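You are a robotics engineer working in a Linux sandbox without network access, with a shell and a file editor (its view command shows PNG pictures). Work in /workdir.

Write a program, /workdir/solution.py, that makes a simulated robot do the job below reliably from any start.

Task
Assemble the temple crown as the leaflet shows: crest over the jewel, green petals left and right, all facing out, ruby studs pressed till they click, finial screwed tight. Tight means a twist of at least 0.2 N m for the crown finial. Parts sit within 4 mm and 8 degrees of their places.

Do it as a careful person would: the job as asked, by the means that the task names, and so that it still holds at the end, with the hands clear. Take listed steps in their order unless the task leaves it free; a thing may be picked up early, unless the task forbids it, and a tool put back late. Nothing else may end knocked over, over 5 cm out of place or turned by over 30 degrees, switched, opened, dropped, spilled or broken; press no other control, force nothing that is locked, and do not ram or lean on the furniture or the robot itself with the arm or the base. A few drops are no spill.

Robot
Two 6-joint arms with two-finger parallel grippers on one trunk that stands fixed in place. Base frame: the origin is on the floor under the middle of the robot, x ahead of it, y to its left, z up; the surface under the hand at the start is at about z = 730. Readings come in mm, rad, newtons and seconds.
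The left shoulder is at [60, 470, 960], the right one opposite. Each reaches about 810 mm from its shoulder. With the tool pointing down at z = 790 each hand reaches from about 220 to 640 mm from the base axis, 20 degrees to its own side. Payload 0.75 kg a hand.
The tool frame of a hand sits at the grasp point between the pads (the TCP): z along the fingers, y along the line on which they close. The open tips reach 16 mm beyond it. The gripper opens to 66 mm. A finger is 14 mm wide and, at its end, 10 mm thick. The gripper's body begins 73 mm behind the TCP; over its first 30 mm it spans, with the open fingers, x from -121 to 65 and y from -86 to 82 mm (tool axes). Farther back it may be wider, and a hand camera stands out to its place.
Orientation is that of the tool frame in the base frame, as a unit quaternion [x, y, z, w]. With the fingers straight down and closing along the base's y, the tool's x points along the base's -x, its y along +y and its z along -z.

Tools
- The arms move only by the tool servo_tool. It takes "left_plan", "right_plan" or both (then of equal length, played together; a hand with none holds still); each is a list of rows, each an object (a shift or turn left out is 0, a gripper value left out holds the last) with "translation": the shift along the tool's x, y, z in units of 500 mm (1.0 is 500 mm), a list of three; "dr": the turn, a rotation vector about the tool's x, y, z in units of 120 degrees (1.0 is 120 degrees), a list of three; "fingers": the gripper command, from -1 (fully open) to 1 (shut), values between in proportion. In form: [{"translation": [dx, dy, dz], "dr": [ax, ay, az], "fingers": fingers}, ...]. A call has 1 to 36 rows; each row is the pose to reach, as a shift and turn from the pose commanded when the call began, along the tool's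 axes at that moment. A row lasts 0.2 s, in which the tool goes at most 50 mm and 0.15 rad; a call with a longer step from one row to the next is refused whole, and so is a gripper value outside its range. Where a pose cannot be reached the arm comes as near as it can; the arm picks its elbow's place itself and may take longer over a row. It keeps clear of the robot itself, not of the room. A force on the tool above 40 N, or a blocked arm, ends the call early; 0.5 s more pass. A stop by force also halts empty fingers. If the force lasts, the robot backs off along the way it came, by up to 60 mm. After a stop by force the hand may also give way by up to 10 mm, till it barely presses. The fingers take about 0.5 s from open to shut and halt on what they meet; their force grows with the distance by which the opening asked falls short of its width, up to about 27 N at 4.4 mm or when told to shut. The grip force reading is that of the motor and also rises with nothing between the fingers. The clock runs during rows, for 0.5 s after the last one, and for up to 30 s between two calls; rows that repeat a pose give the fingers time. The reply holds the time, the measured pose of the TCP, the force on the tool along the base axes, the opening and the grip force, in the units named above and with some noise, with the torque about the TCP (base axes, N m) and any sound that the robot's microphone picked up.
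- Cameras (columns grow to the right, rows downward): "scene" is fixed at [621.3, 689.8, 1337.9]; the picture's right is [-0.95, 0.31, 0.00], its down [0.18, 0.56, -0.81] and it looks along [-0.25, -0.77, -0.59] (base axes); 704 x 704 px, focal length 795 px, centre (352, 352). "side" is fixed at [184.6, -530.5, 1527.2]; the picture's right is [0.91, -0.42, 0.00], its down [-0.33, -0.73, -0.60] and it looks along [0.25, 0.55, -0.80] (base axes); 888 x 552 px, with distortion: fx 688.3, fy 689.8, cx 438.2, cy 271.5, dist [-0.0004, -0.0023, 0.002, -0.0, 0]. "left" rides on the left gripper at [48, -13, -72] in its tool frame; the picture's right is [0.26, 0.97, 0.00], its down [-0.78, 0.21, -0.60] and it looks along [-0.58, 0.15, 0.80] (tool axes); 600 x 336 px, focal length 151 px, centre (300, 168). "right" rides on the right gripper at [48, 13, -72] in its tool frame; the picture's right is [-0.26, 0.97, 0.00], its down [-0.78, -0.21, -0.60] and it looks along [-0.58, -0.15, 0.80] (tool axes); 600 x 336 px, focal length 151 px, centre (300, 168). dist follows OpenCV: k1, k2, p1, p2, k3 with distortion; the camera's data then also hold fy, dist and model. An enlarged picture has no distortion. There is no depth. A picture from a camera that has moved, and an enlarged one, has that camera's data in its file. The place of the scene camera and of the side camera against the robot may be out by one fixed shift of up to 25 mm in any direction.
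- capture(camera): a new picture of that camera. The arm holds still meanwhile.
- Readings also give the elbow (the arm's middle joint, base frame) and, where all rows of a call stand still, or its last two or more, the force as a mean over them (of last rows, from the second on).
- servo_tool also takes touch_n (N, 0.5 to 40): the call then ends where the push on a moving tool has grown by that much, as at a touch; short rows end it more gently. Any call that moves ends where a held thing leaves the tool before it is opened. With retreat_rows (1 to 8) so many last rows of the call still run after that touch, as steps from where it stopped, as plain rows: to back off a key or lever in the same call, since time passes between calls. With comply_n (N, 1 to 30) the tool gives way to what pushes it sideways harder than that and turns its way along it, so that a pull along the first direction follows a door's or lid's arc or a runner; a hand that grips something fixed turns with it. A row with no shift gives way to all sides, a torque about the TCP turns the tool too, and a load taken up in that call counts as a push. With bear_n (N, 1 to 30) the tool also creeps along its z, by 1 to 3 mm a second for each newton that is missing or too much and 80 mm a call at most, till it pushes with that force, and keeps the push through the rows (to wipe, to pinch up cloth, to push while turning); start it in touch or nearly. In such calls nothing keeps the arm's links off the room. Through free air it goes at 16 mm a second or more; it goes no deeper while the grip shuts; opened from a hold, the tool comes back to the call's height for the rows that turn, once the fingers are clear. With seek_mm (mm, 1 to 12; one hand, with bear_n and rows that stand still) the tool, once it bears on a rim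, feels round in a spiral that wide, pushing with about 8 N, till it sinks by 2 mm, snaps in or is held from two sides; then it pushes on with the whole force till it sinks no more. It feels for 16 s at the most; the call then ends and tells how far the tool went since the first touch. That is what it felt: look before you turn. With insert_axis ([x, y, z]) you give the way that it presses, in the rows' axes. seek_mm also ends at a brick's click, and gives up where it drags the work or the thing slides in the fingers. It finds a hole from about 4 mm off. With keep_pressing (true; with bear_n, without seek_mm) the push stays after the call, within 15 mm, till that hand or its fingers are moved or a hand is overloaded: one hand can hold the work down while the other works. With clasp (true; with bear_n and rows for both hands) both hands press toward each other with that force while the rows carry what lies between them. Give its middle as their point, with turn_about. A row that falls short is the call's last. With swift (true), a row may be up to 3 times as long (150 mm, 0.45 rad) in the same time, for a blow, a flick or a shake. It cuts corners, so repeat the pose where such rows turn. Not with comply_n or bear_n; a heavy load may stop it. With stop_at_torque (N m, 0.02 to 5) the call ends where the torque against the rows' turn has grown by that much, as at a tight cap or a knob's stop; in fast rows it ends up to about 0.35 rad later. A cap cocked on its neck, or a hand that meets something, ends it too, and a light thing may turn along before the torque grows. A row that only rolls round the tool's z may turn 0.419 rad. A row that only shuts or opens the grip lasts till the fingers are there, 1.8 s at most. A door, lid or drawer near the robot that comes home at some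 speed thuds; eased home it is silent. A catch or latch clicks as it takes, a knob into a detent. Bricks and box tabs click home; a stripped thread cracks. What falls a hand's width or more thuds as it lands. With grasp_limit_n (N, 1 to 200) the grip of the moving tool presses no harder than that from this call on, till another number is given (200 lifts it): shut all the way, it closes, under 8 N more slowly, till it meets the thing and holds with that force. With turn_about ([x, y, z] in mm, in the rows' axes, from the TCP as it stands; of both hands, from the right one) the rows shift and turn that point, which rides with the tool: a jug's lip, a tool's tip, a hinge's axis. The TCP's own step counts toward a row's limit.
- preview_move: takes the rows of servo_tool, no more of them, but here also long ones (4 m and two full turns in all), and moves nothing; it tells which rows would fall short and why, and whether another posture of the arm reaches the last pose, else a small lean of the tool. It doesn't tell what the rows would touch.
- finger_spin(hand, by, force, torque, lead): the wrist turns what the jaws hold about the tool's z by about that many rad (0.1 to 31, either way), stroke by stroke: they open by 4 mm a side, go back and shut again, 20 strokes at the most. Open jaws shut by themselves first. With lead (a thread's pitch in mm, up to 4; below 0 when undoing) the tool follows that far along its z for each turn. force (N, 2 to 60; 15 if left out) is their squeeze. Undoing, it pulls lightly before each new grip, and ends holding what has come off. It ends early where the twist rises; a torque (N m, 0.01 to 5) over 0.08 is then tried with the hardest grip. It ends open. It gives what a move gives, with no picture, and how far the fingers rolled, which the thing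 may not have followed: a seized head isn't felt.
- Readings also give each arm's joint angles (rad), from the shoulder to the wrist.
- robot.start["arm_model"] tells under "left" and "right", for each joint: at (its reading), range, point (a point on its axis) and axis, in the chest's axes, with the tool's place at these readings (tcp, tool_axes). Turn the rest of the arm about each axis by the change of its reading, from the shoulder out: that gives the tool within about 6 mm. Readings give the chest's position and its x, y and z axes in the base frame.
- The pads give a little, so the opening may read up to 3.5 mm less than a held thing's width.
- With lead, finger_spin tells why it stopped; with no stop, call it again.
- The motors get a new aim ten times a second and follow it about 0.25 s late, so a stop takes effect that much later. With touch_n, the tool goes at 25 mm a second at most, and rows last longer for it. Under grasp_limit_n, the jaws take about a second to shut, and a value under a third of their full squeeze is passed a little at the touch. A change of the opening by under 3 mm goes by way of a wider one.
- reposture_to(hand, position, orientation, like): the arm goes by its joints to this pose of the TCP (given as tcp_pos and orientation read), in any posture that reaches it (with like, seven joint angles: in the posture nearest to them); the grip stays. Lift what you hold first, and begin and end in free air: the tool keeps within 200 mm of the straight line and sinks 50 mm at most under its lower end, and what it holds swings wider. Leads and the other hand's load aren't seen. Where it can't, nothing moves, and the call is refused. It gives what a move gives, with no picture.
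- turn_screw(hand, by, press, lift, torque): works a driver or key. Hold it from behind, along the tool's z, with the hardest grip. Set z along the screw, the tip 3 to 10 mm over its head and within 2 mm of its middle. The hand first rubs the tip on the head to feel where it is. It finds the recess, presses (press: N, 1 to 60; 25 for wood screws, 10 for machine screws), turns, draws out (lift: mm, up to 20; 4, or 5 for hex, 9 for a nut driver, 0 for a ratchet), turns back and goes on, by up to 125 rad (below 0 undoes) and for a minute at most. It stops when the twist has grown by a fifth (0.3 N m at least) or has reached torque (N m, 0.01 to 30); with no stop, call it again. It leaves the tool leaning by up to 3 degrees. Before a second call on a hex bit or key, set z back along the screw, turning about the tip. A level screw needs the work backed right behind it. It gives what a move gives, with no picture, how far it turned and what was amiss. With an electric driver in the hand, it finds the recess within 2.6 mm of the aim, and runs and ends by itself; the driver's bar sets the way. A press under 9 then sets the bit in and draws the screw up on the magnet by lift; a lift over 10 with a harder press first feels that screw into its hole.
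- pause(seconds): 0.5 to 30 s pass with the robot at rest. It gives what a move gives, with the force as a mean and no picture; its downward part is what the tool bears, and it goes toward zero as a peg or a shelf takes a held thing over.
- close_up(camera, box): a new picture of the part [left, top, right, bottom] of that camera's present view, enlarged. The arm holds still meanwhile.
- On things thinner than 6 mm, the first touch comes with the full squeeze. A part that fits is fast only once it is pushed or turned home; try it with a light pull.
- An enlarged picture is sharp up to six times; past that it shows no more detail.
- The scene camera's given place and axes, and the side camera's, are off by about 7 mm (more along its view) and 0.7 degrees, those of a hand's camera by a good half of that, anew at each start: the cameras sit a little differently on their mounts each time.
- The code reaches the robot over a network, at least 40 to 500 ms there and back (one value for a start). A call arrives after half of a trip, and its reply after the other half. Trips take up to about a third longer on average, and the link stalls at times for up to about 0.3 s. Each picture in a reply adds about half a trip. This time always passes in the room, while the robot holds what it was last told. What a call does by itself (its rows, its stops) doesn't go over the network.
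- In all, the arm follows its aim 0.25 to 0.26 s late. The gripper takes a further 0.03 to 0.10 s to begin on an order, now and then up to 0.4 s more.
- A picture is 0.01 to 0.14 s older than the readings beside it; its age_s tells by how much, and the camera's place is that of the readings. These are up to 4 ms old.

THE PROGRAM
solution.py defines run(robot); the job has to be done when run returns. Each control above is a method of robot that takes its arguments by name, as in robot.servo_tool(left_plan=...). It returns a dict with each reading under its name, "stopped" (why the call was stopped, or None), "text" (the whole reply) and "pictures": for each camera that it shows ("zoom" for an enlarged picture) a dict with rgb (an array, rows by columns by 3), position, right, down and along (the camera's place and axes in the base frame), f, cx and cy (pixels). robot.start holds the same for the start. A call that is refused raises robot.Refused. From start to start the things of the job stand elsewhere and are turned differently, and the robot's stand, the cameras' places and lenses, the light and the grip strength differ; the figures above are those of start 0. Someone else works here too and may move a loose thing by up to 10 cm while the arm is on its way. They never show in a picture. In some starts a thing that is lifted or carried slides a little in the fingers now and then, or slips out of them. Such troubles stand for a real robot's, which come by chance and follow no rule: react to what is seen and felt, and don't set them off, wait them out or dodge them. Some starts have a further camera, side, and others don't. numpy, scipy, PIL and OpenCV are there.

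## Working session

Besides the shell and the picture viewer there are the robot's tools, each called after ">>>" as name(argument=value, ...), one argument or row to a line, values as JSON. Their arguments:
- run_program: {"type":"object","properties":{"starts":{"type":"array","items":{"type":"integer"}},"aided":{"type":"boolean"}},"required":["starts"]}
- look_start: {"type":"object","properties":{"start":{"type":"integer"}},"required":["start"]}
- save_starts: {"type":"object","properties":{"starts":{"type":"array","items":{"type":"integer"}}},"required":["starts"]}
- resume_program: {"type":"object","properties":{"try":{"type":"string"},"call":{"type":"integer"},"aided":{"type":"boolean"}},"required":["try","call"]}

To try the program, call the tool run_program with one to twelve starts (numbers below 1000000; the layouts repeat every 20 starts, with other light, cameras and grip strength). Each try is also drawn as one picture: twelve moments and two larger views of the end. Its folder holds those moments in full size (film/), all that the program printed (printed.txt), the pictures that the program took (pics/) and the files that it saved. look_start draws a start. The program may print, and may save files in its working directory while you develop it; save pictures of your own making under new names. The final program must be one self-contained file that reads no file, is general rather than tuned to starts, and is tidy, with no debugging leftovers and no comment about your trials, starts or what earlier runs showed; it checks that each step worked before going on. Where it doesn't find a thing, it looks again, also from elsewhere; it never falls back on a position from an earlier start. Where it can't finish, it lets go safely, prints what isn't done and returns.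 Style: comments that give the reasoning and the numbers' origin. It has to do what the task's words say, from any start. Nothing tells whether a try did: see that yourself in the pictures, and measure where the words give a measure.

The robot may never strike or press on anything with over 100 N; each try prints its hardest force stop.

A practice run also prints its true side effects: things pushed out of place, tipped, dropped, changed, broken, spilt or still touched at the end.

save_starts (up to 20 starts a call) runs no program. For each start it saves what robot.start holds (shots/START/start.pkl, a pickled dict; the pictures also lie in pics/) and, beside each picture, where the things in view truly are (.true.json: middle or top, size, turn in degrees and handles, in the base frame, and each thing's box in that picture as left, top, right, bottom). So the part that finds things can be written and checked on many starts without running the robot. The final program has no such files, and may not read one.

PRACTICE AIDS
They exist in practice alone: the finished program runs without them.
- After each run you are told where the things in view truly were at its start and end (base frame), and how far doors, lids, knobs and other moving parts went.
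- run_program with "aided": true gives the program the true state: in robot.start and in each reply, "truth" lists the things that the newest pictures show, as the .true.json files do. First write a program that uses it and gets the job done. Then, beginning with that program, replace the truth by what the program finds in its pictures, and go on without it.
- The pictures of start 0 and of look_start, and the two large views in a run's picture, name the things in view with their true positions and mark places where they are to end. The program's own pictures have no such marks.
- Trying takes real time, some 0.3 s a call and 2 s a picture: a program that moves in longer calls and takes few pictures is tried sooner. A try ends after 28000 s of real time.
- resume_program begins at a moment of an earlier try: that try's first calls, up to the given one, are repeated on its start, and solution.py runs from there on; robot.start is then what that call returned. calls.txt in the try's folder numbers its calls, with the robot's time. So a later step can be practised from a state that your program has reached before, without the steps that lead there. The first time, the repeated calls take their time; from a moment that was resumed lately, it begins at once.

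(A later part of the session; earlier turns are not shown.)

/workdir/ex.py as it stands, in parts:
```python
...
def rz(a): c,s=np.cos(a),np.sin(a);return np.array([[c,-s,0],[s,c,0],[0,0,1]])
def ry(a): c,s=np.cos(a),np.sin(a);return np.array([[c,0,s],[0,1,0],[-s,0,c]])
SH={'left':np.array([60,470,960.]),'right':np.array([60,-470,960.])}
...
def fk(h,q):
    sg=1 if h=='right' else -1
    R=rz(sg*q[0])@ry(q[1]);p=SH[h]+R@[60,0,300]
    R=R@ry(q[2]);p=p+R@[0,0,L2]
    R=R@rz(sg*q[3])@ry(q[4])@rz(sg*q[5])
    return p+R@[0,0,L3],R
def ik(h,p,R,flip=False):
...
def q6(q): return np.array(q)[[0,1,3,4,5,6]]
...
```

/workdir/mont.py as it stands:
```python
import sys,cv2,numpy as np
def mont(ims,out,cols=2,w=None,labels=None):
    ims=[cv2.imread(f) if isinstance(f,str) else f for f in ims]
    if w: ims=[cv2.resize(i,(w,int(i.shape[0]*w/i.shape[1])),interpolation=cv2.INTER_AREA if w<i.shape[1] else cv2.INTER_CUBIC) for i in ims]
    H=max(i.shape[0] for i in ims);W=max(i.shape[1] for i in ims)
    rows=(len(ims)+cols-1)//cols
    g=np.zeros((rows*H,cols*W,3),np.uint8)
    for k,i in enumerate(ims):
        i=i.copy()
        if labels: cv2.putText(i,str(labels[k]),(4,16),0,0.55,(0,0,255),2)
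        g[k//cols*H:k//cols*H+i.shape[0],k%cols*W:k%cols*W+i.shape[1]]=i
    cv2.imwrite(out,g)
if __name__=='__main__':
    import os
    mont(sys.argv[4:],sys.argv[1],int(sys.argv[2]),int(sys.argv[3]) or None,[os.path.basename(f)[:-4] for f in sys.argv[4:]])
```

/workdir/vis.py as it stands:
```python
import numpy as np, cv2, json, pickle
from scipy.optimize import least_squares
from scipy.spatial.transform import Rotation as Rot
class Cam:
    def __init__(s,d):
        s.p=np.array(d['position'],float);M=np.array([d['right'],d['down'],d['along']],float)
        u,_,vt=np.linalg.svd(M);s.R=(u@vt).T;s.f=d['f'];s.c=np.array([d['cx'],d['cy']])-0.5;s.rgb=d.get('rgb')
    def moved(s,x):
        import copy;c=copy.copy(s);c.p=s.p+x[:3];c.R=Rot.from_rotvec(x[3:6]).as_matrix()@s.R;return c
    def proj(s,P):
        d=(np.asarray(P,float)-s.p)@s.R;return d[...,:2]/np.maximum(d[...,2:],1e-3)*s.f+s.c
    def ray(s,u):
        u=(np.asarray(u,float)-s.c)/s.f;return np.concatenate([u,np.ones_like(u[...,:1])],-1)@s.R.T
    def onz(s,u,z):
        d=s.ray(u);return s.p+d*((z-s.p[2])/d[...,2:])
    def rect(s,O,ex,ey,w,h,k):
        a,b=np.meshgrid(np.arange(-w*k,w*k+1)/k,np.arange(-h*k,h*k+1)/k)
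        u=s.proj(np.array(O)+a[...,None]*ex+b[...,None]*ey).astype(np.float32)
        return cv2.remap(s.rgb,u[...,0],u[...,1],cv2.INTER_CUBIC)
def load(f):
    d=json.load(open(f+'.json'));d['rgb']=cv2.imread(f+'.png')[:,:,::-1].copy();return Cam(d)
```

```bash
cd /workdir; cat >> vis.py <<'E'
def unit(v): return v/np.maximum(np.linalg.norm(v,axis=-1,keepdims=True),1e-9)
def sample(im,u):
    u=u.astype(np.float32)
    return cv2.remap(im,u[...,0],u[...,1],cv2.INTER_LINEAR,borderMode=cv2.BORDER_REPLICATE)
def purple(rgb):
    r,g,b=np.moveaxis(rgb.astype(np.float32)+8,-1,0)
    return np.clip((np.minimum(np.log(b/g),2*np.log(r/g)+.1)-.15)/.25,0,1)
def seg(a,b,n,out):
    t=(np.arange(n)+.5)[:,None]/n
    return np.c_[a+(b-a)*t,np.tile(unit(b-a),(n,1)),np.tile(out,(n,1))]
def box_edges(c,h,eye,ns):
    """c: middle of the foot, h: half x, half y, height. returns rows P,T,outward; mask of silhouette"""
    E=[];M=[]
    m=np.array([c[0],c[1],c[2]+h[2]/2]);hh=np.array([h[0],h[1],h[2]/2]);I=np.eye(3)
    for k in range(3):
        i,j=(k+1)%3,(k+2)%3
        for a in(-1,1):
            for b in(-1,1):
                p=m+a*hh[i]*I[i]+b*hh[j]*I[j]
                s=(a*(eye-p)[i]>0)!=(b*(eye-p)[j]>0)
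                E.append(seg(p-(hh[k]-1)*I[k],p+(hh[k]-1)*I[k],ns[k],a*I[i]+b*I[j]));M+= [s]*ns[k]
    return np.vstack(E),np.array(M)
def circle(c,r,n):
    a=np.arange(n)*2*np.pi/n;o=np.c_[np.cos(a),np.sin(a),0*a]
    return np.c_[c+r*o,-o[:,1],o[:,0],0*a,o]
def normals(cam,E):
    u=cam.proj(E[:,:3]);t=unit(cam.proj(E[:,:3]+.05*E[:,3:6])-u);n=np.c_[t[:,1],-t[:,0]]
    n*=np.sign(((cam.proj(E[:,:3]+.05*E[:,6:9])-u)*n).sum(1)+1e-12)[:,None]
    return u,n
def inview(cam,P,m=3):
    u=cam.proj(P);h,w=cam.rgb.shape[:2]
    return ((P-cam.p)@cam.R[:,2]>10)&(u[:,0]>m)&(u[:,1]>m)&(u[:,0]<w-1-m)&(u[:,1]<h-1-m)
def find_edges(cam,u,n,reach,kind):
    """kind 0: against mat, 1: any"""
    s=np.arange(-reach-3,reach+3.01,.5)
    t=np.c_[-n[:,1],n[:,0]]
    im=cam.rgb.astype(np.float32)
    pr=sum(sample(im,u[:,None]+s[:,None]*n[:,None]+k*t[:,None]) for k in(-1,0,1))/3
    pu=purple(pr);g=pr[...,1]
    d=np.zeros_like(g);d[:,1:-1]=g[:,:-2]-g[:,2:]
    gate=np.zeros_like(g);gate[:,4:-4]=pu[:,8:]*(1-pu[:,:-8])*(pr[:,:-8,0]>pr[:,8:,0])
    sc=np.where(kind[:,None]==0,d*(gate>.4),np.abs(d))
    pk=np.zeros_like(sc);pk[:,1:-1]=sc[:,1:-1]*((sc[:,1:-1]>=sc[:,:-2])&(sc[:,1:-1]>sc[:,2:]))
    pk[:,:6]=0;pk[:,-6:]=0
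    i=(np.maximum(pk,0)**.5*np.exp(-.5*(s/reach)**2)).argmax(1).clip(1,len(s)-2);r=np.arange(len(u))
    a,b,c=[np.abs(d[r,i+k]) for k in(-1,0,1)]
    off=s[i]+.5*np.clip(.5*(a-c)/np.minimum(a-2*b+c,-1e-6),-.5,.5)
    return off,pk[r,i]>6
E
cat > ba.py <<'E'
from vis import *
import sys
from mont import mont
D0=dict(prx=11.5,pry=93,prh=20,crx=11.5,cry=20,crh=20,hx=13,hy=25,hh=36,srx=10.5,sry=70,srh=12,R=62.5,H=36,sr=52.5,sa=8.5,sb=4,bx=0,by=0,x0=-123,x1=243,y0=-357,y1=368,sp=3,z0=0,Rz=0)
def model(D,eye):
    E=[];M=[];K=[]
    for c,h,ns in [((-50,-220),'pr',(3,30,2)),((20,-220),'pr',(3,30,2)),((100,-160),'cr',(4,6,2)),((175,-275),'h',(4,6,4)),((130,0),'sr',(3,24,1)),((180,0),'sr',(3,24,1))]:
        e,m=box_edges(np.r_[c,D['z0']],(D[h+'x'],D[h+'y'],D[h+'h']-D['z0']),eye,ns);E.append(e);M.append(m);K.append(0*m)
    B=np.array([D['bx'],D['by'],D['H']])
    e=circle(B+[0,0,D['Rz']],D['R'],90);E.append(e);M.append(((eye-e[:,:3])*e[:,6:]).sum(1)<-10);K.append(0*M[-1])
    for k in range(8):
        a=k*np.pi/4;o=np.array([np.cos(a),np.sin(a),0]);t=np.array([-o[1],o[0],0]);c=B+o*D['sr']
        for s in(-1,1):
            E.append(seg(c+s*o*D['sb']-t*D['sa']*.8,c+s*o*D['sb']+t*D['sa']*.8,6,s*o));E.append(seg(c+s*t*D['sa']-o*D['sb']*.6,c+s*t*D['sa']+o*D['sb']*.6,3,s*t))
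            M.append(np.ones(9,bool));K.append(np.ones(9))
    v=unit((eye-B)*[1,1,0]);t=np.array([-v[1],v[0],0]);dd=np.linalg.norm((eye-B)[:2])
    for s in(-1,1):
        o=s*t*np.sqrt(max(1-9/dd**2,0))+v*3/dd
        E.append(seg(B+o*D['sp']+[0,0,10],B+o*D['sp']+[0,0,120],16,o));M.append(np.ones(16,bool)&(dd>25));K.append(np.ones(16))
    C=np.array([[D['x0'],D['y0'],0],[D['x1'],D['y0'],0],[D['x1'],D['y1'],0],[D['x0'],D['y1'],0]],float)
    for i in range(4):
        a,b=C[i],C[(i+1)%4];d=unit(b-a)
        E.append(seg(a,b,40,np.array([-d[1],d[0],0])));M.append(np.ones(40,bool));K.append(np.zeros(40))
    return np.vstack(E),np.concatenate(M),np.concatenate(K)
def coarse(cam,E):
    pu=cv2.GaussianBlur(purple(cam.rgb),(0,0),1.5)
    E=E[inview(cam,E[:,:3],-20)];u,n=normals(cam,E);a=cam.ray(u+2.5*n);b=cam.ray(u-2.5*n)
    g=np.radians(np.arange(-8,8.1,1));G=np.stack(np.meshgrid(g,g,g),-1).reshape(-1,3)
    Rs=Rot.from_rotvec(G).as_matrix()@cam.R
    def val(r):
        d=r@Rs;u=d[...,:2]/d[...,2:]*cam.f+cam.c;return sample(pu,u)
    s=(val(a)-val(b)).sum(1);return np.r_[0,0,0,G[s.argmax()]]
def match(cam,D,reach):
    E,M,K=model(D,cam.p);M=M&inview(cam,E[:,:3])
    idx=np.where(M)[0]
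    if not len(idx):return idx,np.zeros((0,2)),np.zeros((0,2))
    u,n=normals(cam,E[idx]);off,ok=find_edges(cam,u,n,reach,K[idx])
    return idx[ok],(u+n*off[:,None])[ok],n[ok]
def fitpose(cams,x,D,reaches):
    for rc in reaches:
        ms=[match(c.moved(x),D,rc*(c.f/151)**.7) for c in cams]
        Ps=[model(D,c.moved(x).p)[0][m[0],:3] for c,m in zip(cams,ms)]
        f=lambda x:np.concatenate([((c.moved(x).proj(P)-m[1])*m[2]).sum(1) for c,m,P in zip(cams,ms,Ps)]+[x[:3]/20])
        x=least_squares(f,x,loss='cauchy',f_scale=max(.4,rc/4),x_scale=[1,1,1,.005,.005,.005]).x
    return x,f(x)
def draw(c,D):
    E,M,K=model(D,c.p);im=cv2.resize(c.rgb[:,:,::-1],None,fx=2,fy=2,interpolation=cv2.INTER_CUBIC)
    for u in c.proj(E[M&inview(c,E[:,:3]),:3]): cv2.circle(im,tuple(((u+.5)*2-.5).round().astype(int)),1,(0,255,0),-1)
    return im
if __name__=='__main__':
    V=[]
    for run in ['006_start0','006_start7']:
        B,log=pickle.load(open(f'runs/{run}/log.pkl','rb'));O=np.r_[B[:2],745]
        for i,(h,r,q,ps) in enumerate(log):
            cams=[Cam(p) for p in ps]
            for c in cams:c.p-=O
            E,M,K=model(D0,cams[0].p);x=coarse(cams[0],E[M&(K==0)])
            x,f=fitpose(cams[:1],x,D0,[5,4,3]);x,f=fitpose(cams,x,D0,[3,2])
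            V.append([run,i,h,r,cams,x,O,(abs(f)<1).sum()])
    D=dict(D0);names=list(D)
    for it in range(6):
        A=np.zeros((len(D),len(D)));b=np.zeros(len(D));rs=[]
        for v in V:
            if v[7]<150:continue
            cams,x=v[4:6];x,f=fitpose(cams,x,D,[2 if it<3 else 1.3]);v[5]=x
            ms=[match(c.moved(x),D,(2 if it<3 else 1.3)*(c.f/151)**.7) for c in cams]
            def F(x,D):
                P=model(D,cams[0].moved(x).p)[0][:,:3]
                return np.concatenate([((c.moved(x).proj(P[m[0]])-m[1])*m[2]).sum(1) for c,m in zip(cams,ms)])
            f=F(x,D);w=1/np.sqrt(1+(f/(1 if it<3 else .4))**2);rs.append(np.median(abs(f)))
            Jx=np.array([(F(x+1e-5*e,D)-f)/1e-5 for e in np.eye(6)]).T*w[:,None]
            Jd=np.array([(F(x,{**D,k:D[k]+1e-3})-f)/1e-3 for k in names]).T*w[:,None]
            Jd-=Jx@np.linalg.lstsq(Jx,Jd,rcond=None)[0];A+=Jd.T@Jd;b+=Jd.T@(f*w)
        d=-np.linalg.solve(A+np.eye(len(D))*1e-1,b)
        for k,e in zip(names,d):D[k]+=e
        print(it,len(rs),np.mean(rs).round(2),{k:round(float(v),2) for k,v in D.items()} if it in(2,5) else '')
    pickle.dump((D,V),open('ba.pkl','wb'))
    mont([draw(V[i][4][j].moved(V[i][5]),D) for i,j in [(2,0),(2,1),(3,0),(1,1)]],'v/a.png',2,990)
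E
time python3 ba.py
```

```text
0 88 0.41 
1 88 0.23 
2 88 0.22 {'prx': 12.12, 'pry': 94.8, 'prh': 20.53, 'crx': 12.04, 'cry': 24.84, 'crh': 20.74, 'hx': 15.05, 'hy': 29.85, 'hh': 40.7, 'srx': 10.98, 'sry': 69.8, 'srh': 12.81, 'R': 62.05, 'H': 36.83, 'sr': 52.0, 'sa': 8.48, 'sb': 3.43, 'bx': 0.06, 'by': -0.05, 'x0': -118.92, 'x1': 238.91, 'y0': -363.67, 'y1': 363.34, 'sp': 2.88, 'z0': 1.7, 'Rz': -0.33}
3 88 0.21 
4 88 0.21 
5 88 0.21 {'prx': 12.14, 'pry': 94.88, 'prh': 20.4, 'crx': 12.06, 'cry': 24.92, 'crh': 20.62, 'hx': 15.06, 'hy': 29.9, 'hh': 40.69, 'srx': 10.99, 'sry': 69.86, 'srh': 12.71, 'R': 62.03, 'H': 36.87, 'sr': 52.02, 'sa': 8.53, 'sb': 3.49, 'bx': 0.06, 'by': -0.03, 'x0': -118.94, 'x1': 238.87, 'y0': -363.72, 'y1': 363.57, 'sp': 2.87, 'z0': 1.73, 'Rz': -0.34}
real	3m43.344s
user	4m40.309s
sys	0m5.187s
```

View /workdir/v/a.png

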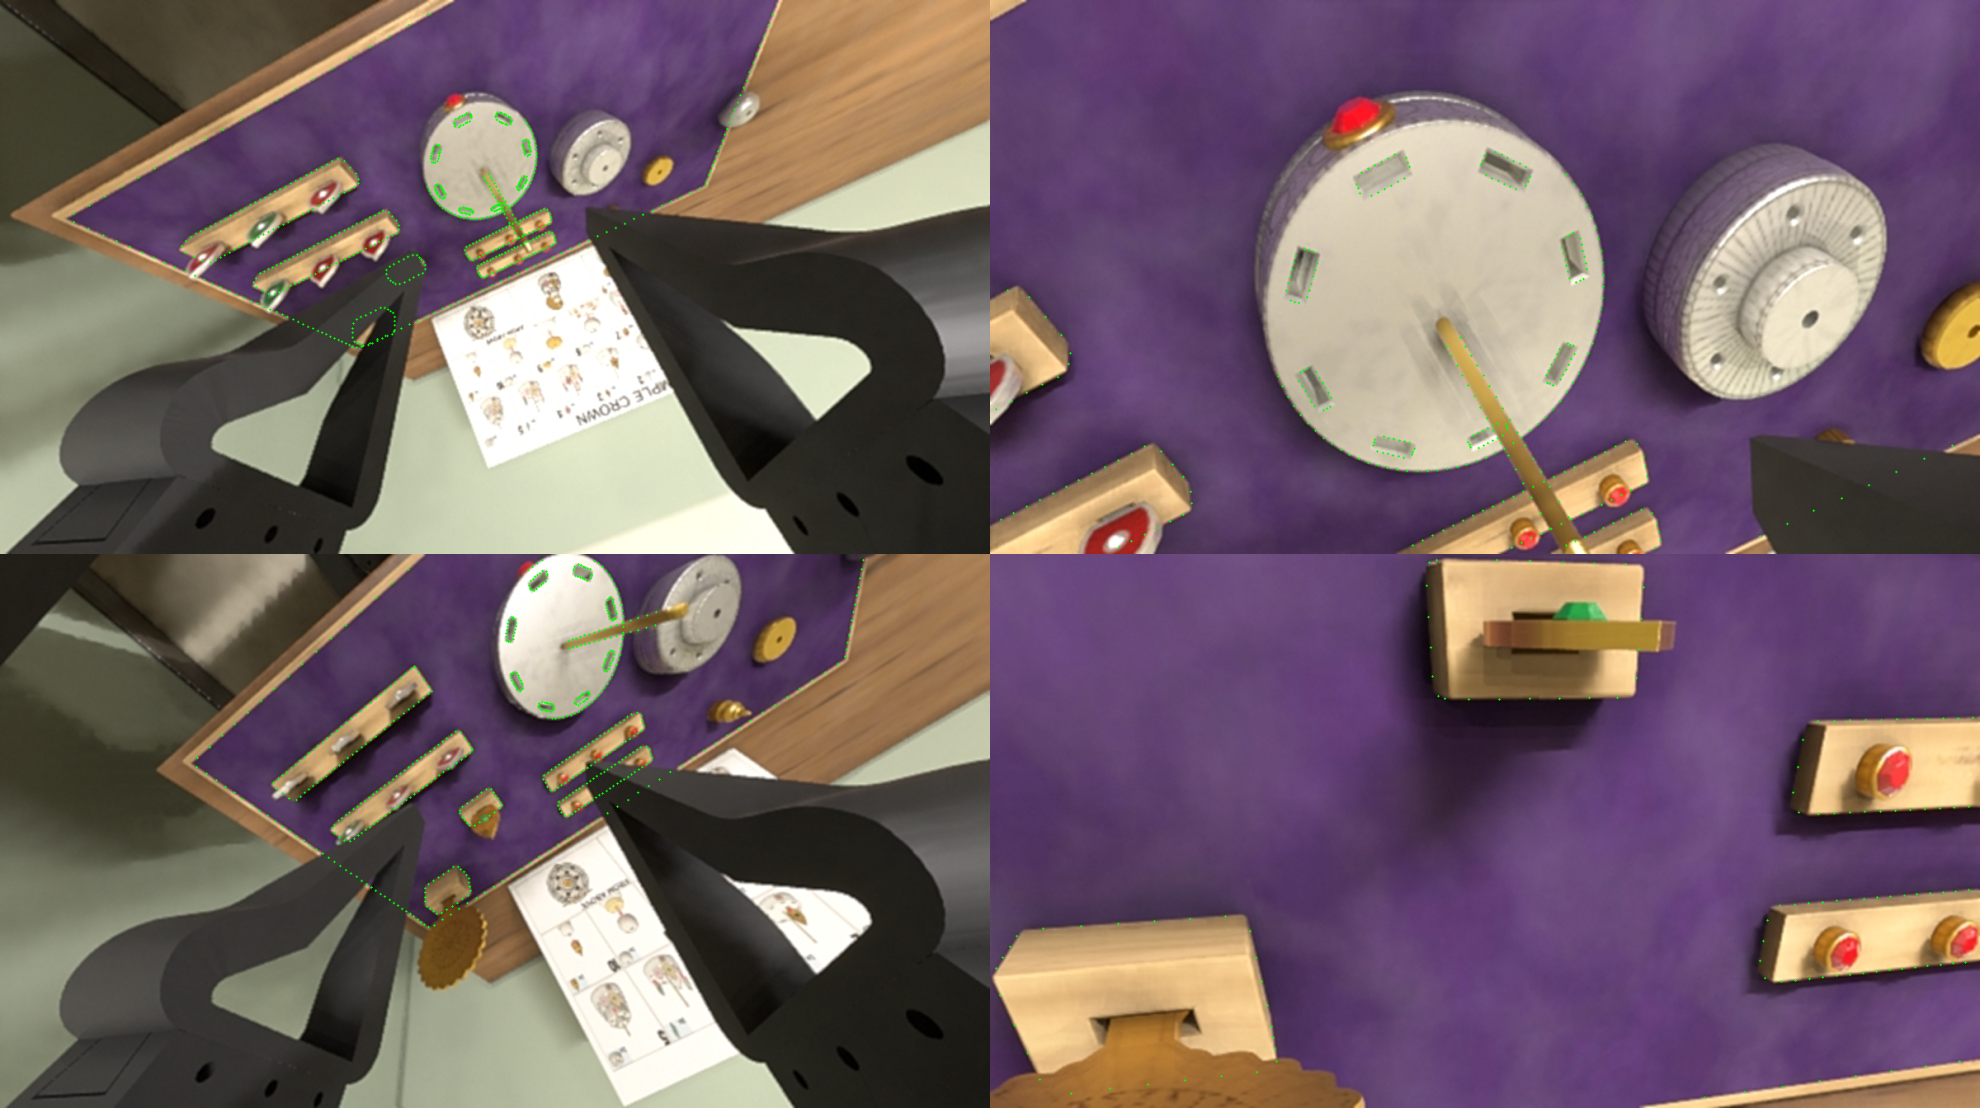

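```bash
cd /workdir
cat > em.py <<'E'
from vis import *
from ex import *
D,V=pickle.load(open('ba.pkl','rb'))
def grav(q,h):
    sg=1 if h=='right' else -1
    a=q[1]+A1;b=q[1]+q[2];p,R=fk(h,q);z=R[:,2];az=rz(sg*q[0]);ey=az[:,1]
    g=np.array([0,0,-1.]);F=az@ry(b);ax4=F[:,2]*sg;ax5=(F@rz(sg*q[3]))[:,1]
    m=z-0.15*R[:,0]
    return np.sin(a),np.sin(b),np.cross(m,g)@ey,np.cross(m,g)@ax4,np.cross(m,g)@ax5
for run in ['006_start0','006_start7']:
  for h in ['right','left']:
    W=[v for v in V if v[0]==run and v[2]==h and v[7]>200]
    dat=[]
    for v in W:
        r=v[3];c0=v[4][0];c=c0.moved(v[5]);p=np.array(r[h+'_tcp_pos']);R=Rot.from_quat(r[h+'_orientation']).as_matrix()
        dat.append((q6(r[h+'_joint angles']),c0.p+v[6],c0.R,c.p+v[6]-[0,0,.8],c.R,p,R,np.array(r[h+'_wrist_force']),r[h+'_moment']))
    T=np.array([np.r_[d[6].T@(d[1]-d[5]),Rot.from_matrix(d[6].T@d[2]).as_rotvec()] for d in dat]);T0=T.mean(0)
    print(run,h,len(W),'mount',T0.round(4),T.std(0).round(4))
    Rc=Rot.from_rotvec(T0[3:]).as_matrix()
    def res(x,mode):
        out=[]
        for qj,p0,R0,p1,R1,p,R,F,M in dat:
            R=R0@Rc.T;p=p0-R@T0[:3];q=ik(h,p,R);G=grav(q,h)
            dq=x[:6].copy()
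            if mode>0:dq+=[0,x[12]*G[0]+x[13]*G[1]+x[14]*G[2],x[15]*G[1]+x[16]*G[2],x[17]*G[3],x[18]*G[4],0]
            if mode>1:dq+=x[19:25]*(q-[.8,.3,1.4,0,1.2,0])
            P,RR=fk(h,q+dq)
            if mode>2:
                Q=Rot.from_rotvec(x[28:31]).as_matrix();P=SH[h]+Q@(P-SH[h])+x[25:28];RR=Q@RR
            pc=P+RR@(T0[:3]+x[6:9]);Rcc=RR@Rot.from_rotvec(x[9:12]).as_matrix()@Rc
            w=Rot.from_matrix(R1@Rcc.T).as_rotvec()
            out.append(np.r_[p1-pc+np.cross(w,P-pc),w*200])
        return np.array(out)
    print(' raw rms',res(np.zeros(31),0).std(0).round(2),'mean',res(np.zeros(31),0).mean(0).round(1))
    for mode in range(4):
        s=least_squares(lambda x:np.r_[res(x,mode).ravel(),x*np.r_[[1]*6,[.02]*3,[20]*3,[3]*13,[.05]*3,[10]*3]],np.zeros(31),loss='soft_l1',f_scale=.7)
        print(' mode',mode,'med',np.median(abs(res(s.x,mode)),0).round(2),'rms',res(s.x,mode).std(0).round(2))
        if mode in(1,3):print('    off',(s.x[:6]*1000).round(0),'cam',s.x[6:9].round(1),(s.x[9:12]*1000).round(0),'sag',(s.x[12:19]*1000).round(0),'gain',(s.x[19:25]*1000).round(0),s.x[25:28].round(1),(s.x[28:]*1000).round(0))
E
OMP_NUM_THREADS=1 python3 em.py
```

```text
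006_start0 right 29 mount [ 48.0868  12.6152 -72.0537  -0.4486  -0.5822   1.7592] [7.571e-01 7.617e-01 2.693e-01 1.200e-03 1.300e-03 7.000e-04]
 raw rms [3.95 3.5  2.27 3.93 2.93 3.82] mean [ -4.3   5.    1.7  13.5  -0.6 -13.8]
 mode 0 med [1.02 2.27 1.43 0.38 0.46 0.66] rms [1.07 3.39 1.75 0.48 0.59 0.78]
 mode 1 med [0.7  2.23 0.56 0.84 0.55 0.38] rms [0.68 3.46 0.72 1.09 0.52 0.61]
    off [  6.  -1.  11.  31. -74.  68.] cam [ 0.2 -2.   2. ] [3. 1. 0.] sag [ 21. -50.  12.  41. -16.  12.  18.] gain [0. 0. 0. 0. 0. 0.] [0. 0. 0.] [0. 0. 0.]
 mode 2 med [0.41 1.3  0.43 0.71 0.45 0.77] rms [1.   2.06 0.85 0.9  0.56 1.11]
 mode 3 med [0.16 0.19 0.15 0.17 0.07 0.1 ] rms [0.25 1.78 0.19 0.26 0.16 0.16]
    off [ -9.  -4.  23.  29. -60.  55.] cam [ 0.1 -1.9  3.7] [3. 3. 0.] sag [-11.   5.   1. -20.  -0.   3.   5.] gain [ 1. 10. -1. -1.  4. -0.] [-12.1  -2.    1.8] [ 5.  3. -0.]
006_start0 left 14 mount [ 48.6178 -12.4433 -72.075   -0.5435  -0.4182   1.2642] [1.0151e+00 8.5590e-01 3.0140e-01 1.2000e-03 9.0000e-04 6.0000e-04]
 raw rms [4.86 6.07 2.29 2.02 1.71 1.46] mean [-3.  -3.  -0.6  0.6 -2.   3.1]
 mode 0 med [0.16 0.14 0.19 0.06 0.12 0.06] rms [0.33 0.27 0.27 0.12 0.21 0.11]
 mode 1 med [0.17 0.21 0.14 0.05 0.12 0.08] rms [0.31 0.28 0.27 0.12 0.17 0.13]
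    off [ 14.   2.  -9. -26.   3.  40.] cam [ 6.9 -3.1  0.7] [ 1.  0. -0.] sag [ 2.  0. -0. -1.  2.  2. -2.] gain [0. 0. 0. 0. 0. 0.] [0. 0. 0.] [0. 0. 0.]
 mode 2 med [0.12 0.18 0.14 0.09 0.08 0.08] rms [0.28 0.27 0.24 0.15 0.12 0.11]
 mode 3 med [0.08 0.1  0.09 0.09 0.06 0.05] rms [0.12 0.16 0.13 0.11 0.08 0.08]
    off [  9.  -4.  -7. -27.   2.  35.] cam [ 6.7 -3.   0.2] [ 1.  0. -0.] sag [-3.  6. -1.  0.  2.  1. -1.] gain [ 0.  2. -1. -1.  0. -0.] [-1.7 -2.5 -1. ] [-1.  3. -0.]
006_start7 right 29 mount [ 48.4463  12.3579 -72.3853  -0.4489  -0.5818   1.7587] [0.9241 0.7859 0.3128 0.0013 0.0015 0.001 ]
 raw rms [3.07 2.54 1.68 3.72 3.14 1.85] mean [  0.5   1.2  -4.5  -2.9  -1.5 -12.9]
 mode 0 med [0.41 0.34 0.41 0.4  0.39 0.19] rms [0.55 0.41 0.73 0.68 0.45 0.34]
 mode 1 med [0.51 0.19 0.44 0.42 0.29 0.2 ] rms [0.57 0.34 0.71 0.62 0.5  0.31]
    off [ 13. -18.  16. -31.  -4.  85.] cam [ 1.5 -3.5  2.3] [ 8. -1.  0.] sag [ -1.  24.   4. -19.  -3.  -4.   3.] gain [0. 0. 0. 0. 0. 0.] [0. 0. 0.] [0. 0. 0.]
 mode 2 med [0.3  0.26 0.44 0.38 0.3  0.21] rms [0.43 0.42 0.72 0.65 0.49 0.26]
 mode 3 med [0.18 0.14 0.13 0.1  0.13 0.05] rms [0.24 0.19 0.18 0.18 0.21 0.08]
    off [  6.   9.   5. -25.  -8.  78.] cam [ 1.5 -4.   3.1] [ 6. -1.  0.] sag [-4.  3. -1. -2.  2.  3.  2.] gain [-1.  3.  1.  0.  2. -0.] [-1.7  2.2  1.8] [ 0. -9.  0.]
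006_start7 left 16 mount [ 48.8035 -12.5005 -71.6588  -0.5437  -0.4187   1.263 ] [0.993  0.6991 0.2332 0.0012 0.0012 0.001 ]
 raw rms [2.4  1.76 2.39 2.8  2.8  2.07] mean [-2.7  4.2  5.6 -5.6  6.8 -2.9]
 mode 0 med [0.56 0.25 0.23 0.29 0.3  0.1 ] rms [0.59 0.4  0.48 0.26 0.43 0.23]
 mode 1 med [0.41 0.15 0.12 0.21 0.33 0.1 ] rms [0.53 0.31 0.17 0.25 0.5  0.3 ]
    off [-20.   9. -33.  58.  -3. -49.] cam [-0.9 -2.6 -4.2] [-1.  5.  0.] sag [  4. -25.  -0.  50.  -1.  -1.   2.] gain [0. 0. 0. 0. 0. 0.] [0. 0. 0.] [0. 0. 0.]
 mode 2 med [0.22 0.15 0.13 0.25 0.18 0.24] rms [0.36 0.27 0.22 0.24 0.35 0.3 ]
 mode 3 med [0.22 0.08 0.09 0.12 0.14 0.06] rms [0.26 0.14 0.15 0.14 0.18 0.09]
    off [-17.  -1. -12.  57.   2. -45.] cam [-0.6 -2.5 -3.6] [-1.  5.  0.] sag [ 7.  4. -1. 11.  2. -2. -4.] gain [-1. -7.  1. -2. -2.  0.] [-0.8  3.8  0.9] [-8. -5.  0.]
```

```bash
cd /workdir; cat > em2.py <<'E'
from vis import *
from ex import *
D,V=pickle.load(open('ba.pkl','rb'))
for run in ['006_start0','006_start7']:
  for h in ['right','left']:
    W=[v for v in V if v[0]==run and v[2]==h and v[7]>200]
    A=[];b=[];dat=[]
    for v in W:
        r=v[3];c0=v[4][0];p=np.array(r[h+'_tcp_pos']);R=Rot.from_quat(r[h+'_orientation']).as_matrix();c=c0.moved(v[5])
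        A.append(np.c_[R,np.eye(3)]);b.append(c0.p+v[6]-p);dat.append((p,R,c0.p+v[6],c0.R,c.p+v[6]-[0,0,.8],c.R))
    A=np.vstack(A);b=np.concatenate(b);x=np.linalg.lstsq(A,b,rcond=None)[0];print(run,h,x.round(2),(A@x-b).std().round(2))
    e=(A@x-b).reshape(-1,3);print(np.array([d[1].T@k for d,k in zip(dat,e)])[:6].round(1).tolist())
    Rc=Rot.from_matrix([d[1].T@d[3] for d in dat]).mean().as_matrix();print(Rc.round(4).tolist());t=np.array([48,13 if h=='right' else -13,-72])
    def res(x,mode):
        out=[]
        for p,R,p0,R0,p1,R1 in dat:
            if mode&1:R=R0@Rc.T
            if mode&2:p=p0-R@t
            q=ik(h,p,R);P,RR=fk(h,q+x[:6]+x[18:24]*(q-[.8,.3,1.4,0,1.2,0])*(mode>>2))
            Q=Rot.from_rotvec(x[15:18]).as_matrix();P=SH[h]+Q@(P-SH[h])+x[12:15];RR=Q@RR
            pc=P+RR@(t+x[6:9]);Rcc=RR@Rot.from_rotvec(x[9:12]).as_matrix()@Rc
            w=Rot.from_matrix(R1@Rcc.T).as_rotvec()
            out.append(np.r_[p1-pc+np.cross(w,P-pc),w*200])
        return np.array(out)
    for mode in (0,1,3,7):
        s=least_squares(lambda x:np.r_[res(x,mode).ravel(),x*np.r_[[1]*6,[.02]*3,[20]*3,[.05]*3,[10]*3,[10]*6]],np.zeros(24),loss='soft_l1',f_scale=.5)
        print(' mode',mode,'med',np.median(abs(res(s.x,mode)),0).round(2),'cam',s.x[6:9].round(1),s.x[12:15].round(1),(s.x[15:18]*1000).round(0))
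E
OMP_NUM_THREADS=1 python3 em2.py
```

```text
006_start0 right [ 48.32  12.79 -72.35   1.13   0.21  -0.09] 0.15
[[0.0, 0.1, -0.0], [-0.0, 0.1, -0.2], [-0.1, -0.2, 0.0], [-0.0, -0.1, -0.3], [-0.2, -0.1, -0.2], [0.0, 0.2, 0.2]]
[[-0.2559, -0.7757, -0.5769], [0.9667, -0.2055, -0.1524], [-0.0003, -0.5967, 0.8025]]
 mode 0 med [0.2  0.2  0.11 0.18 0.22 0.14] cam [ 0.4 -2.1  2.4] [-11.1  -1.6   0.7] [ 4.  4. -0.]
 mode 1 med [0.23 0.19 0.11 0.15 0.13 0.11] cam [ 0.5 -2.1  2.4] [-11.1  -1.5   1. ] [ 3.  5. -0.]
 mode 3 med [0.19 0.16 0.17 0.18 0.12 0.12] cam [ 0.2 -1.9  2.7] [-12.2  -1.9   1. ] [ 3.  5. -0.]
 mode 7 med [0.2  0.19 0.18 0.13 0.1  0.09] cam [ 0.1 -1.9  3.2] [-11.9  -1.7   1.2] [ 4.  4. -0.]
006_start0 left [ 48.34 -12.8  -72.41   0.78   1.1   -0.55] 0.14
[[0.1, 0.1, 0.1], [-0.3, 0.2, -0.1], [-0.1, -0.0, -0.0], [0.0, 0.0, 0.0], [0.1, 0.1, 0.0], [0.0, -0.0, -0.0]]
[[0.2561, -0.7759, -0.5765], [0.9667, 0.2055, 0.1528], [-0.0, -0.5964, 0.8027]]
 mode 0 med [0.08 0.09 0.11 0.14 0.1  0.11] cam [ 7.1 -2.8 -0.4] [-1.4 -1.4 -1.2] [-1.  4. -0.]
 mode 1 med [0.09 0.09 0.11 0.07 0.07 0.05] cam [ 7.1 -2.8 -0.2] [-1.4 -1.2 -1.2] [-0.  5. -0.]
 mode 3 med [0.09 0.08 0.12 0.08 0.06 0.05] cam [ 6.8 -3.   0.1] [-2.  -2.2 -0.7] [-0.  4. -0.]
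 mode 7 med [0.08 0.09 0.1  0.09 0.05 0.05] cam [ 6.8 -3.   0.2] [-1.6 -2.7 -1.1] [-1.  3. -0.]
006_start7 right [ 48.4   12.82 -72.34   0.87  -0.97  -0.12] 0.17
[[-0.1, -0.0, 0.3], [-0.2, -0.0, -0.0], [-0.0, 0.2, 0.0], [0.1, -0.3, 0.2], [-0.1, -0.2, -0.1], [-0.1, -0.1, 0.2]]
[[-0.2552, -0.7758, -0.5771], [0.9669, -0.2052, -0.1518], [-0.0006, -0.5967, 0.8025]]
 mode 0 med [0.13 0.12 0.16 0.12 0.11 0.16] cam [ 2.  -4.1  2.4] [-0.5  1.3  1.3] [-1. -7.  0.]
 mode 1 med [0.14 0.15 0.14 0.12 0.12 0.08] cam [ 2.  -4.2  2.3] [-0.7  1.5  1.2] [-2. -8.  0.]
 mode 3 med [0.16 0.17 0.14 0.12 0.13 0.07] cam [ 1.6 -3.9  2.7] [-1.5  2.5  1.1] [-2. -8.  0.]
 mode 7 med [0.15 0.16 0.14 0.13 0.13 0.05] cam [ 1.6 -3.9  2.6] [-1.6  2.4  1.1] [-1. -8.  0.]
006_start7 left [ 48.34 -12.75 -72.61   1.41  -0.1   -0.82] 0.13
[[-0.1, 0.0, 0.2], [0.1, 0.0, -0.1], [-0.0, -0.1, -0.2], [-0.0, -0.1, -0.2], [0.1, 0.0, 0.0], [-0.2, 0.2, 0.1]]
[[0.257, -0.7754, -0.5768], [0.9664, 0.2066, 0.153], [0.0005, -0.5968, 0.8024]]
 mode 0 med [0.15 0.09 0.09 0.16 0.17 0.18] cam [-0.3 -2.2 -4.1] [0.6 3.3 0.4] [-6. -3.  0.]
 mode 1 med [0.16 0.09 0.08 0.14 0.15 0.06] cam [-0.3 -2.2 -4.3] [ 0.7  3.4 -0.4] [-7. -5.  0.]
 mode 3 med [0.22 0.08 0.1  0.14 0.14 0.07] cam [-0.6 -2.5 -3.6] [-0.6  3.6  0.7] [-7. -5.  0.]
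 mode 7 med [0.22 0.07 0.11 0.14 0.14 0.07] cam [-0.6 -2.4 -3.6] [-0.7  3.7  0.9] [-8. -5.  0.]
```

```bash
cd /workdir
cat > m2.py <<'E'
from vis import *
from mont import mont
D,V=pickle.load(open('ba.pkl','rb'))
def best(P,n,k=0):
    S=[]
    for v in V:
        if v[0]!='006_start0':continue
        for c in v[4]:
            c=c.moved(v[5]);c.p=c.p-[0,0,.8];d=c.p-P
            if inview(c,P[None],60)[0]:S.append((c.f/np.linalg.norm(d)*max(unit(d)@n,0)**1.5,c))
    S.sort(key=lambda s:-s[0]);return S[k][1]
def grid(im,w,h,k,st=10):
    im=im[:,:,::-1].copy()
    for a in range(-(w//st)*st,w+1,st):
        for b in range(-(h//st)*st,h+1,st):cv2.circle(im,(int((a+w)*k),int((b+h)*k)),2,(0,255,255) if a and b else (255,255,0),-1)
    return im
X,Y,Z=np.eye(3)
ims=[]
for P,w,k in [((-52,-150,40),35,8),((98,-160,50),47,6),((173,-275,100),70,4)]:
    P=np.array(P,float);c=best(P,-X);print(c.p,c.f);ims.append(grid(c.rect(P,-Y,-Z,w,w,k),w,w,k))
for P,w,k,j in [((-52,0,36),14,20,0),((0,-52,36),14,20,1),((55,131,40),47,6,0)]:
    P=np.array(P,float);c=best(P,Z,j);print(c.p,c.f);ims.append(grid(c.rect(P,X,-Y,w,w,k),w,w,k,5 if w<20 else 10))
mont(ims,'v/a.png',3)
E
python3 m2.py
```

```text
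[-167.18085576 -160.14629708  244.17061562] 452.9
[ -40.6812086  -272.69641267  262.67237784] 452.9
[ -40.6812086  -272.69641267  262.67237784] 151.0
[-50.74383631   0.38288946 286.18324604] 452.9
[-25.31296585 -37.08599786 284.33749587] 452.9
[ 23.41857457 139.08506321 285.93628147] 452.9
```

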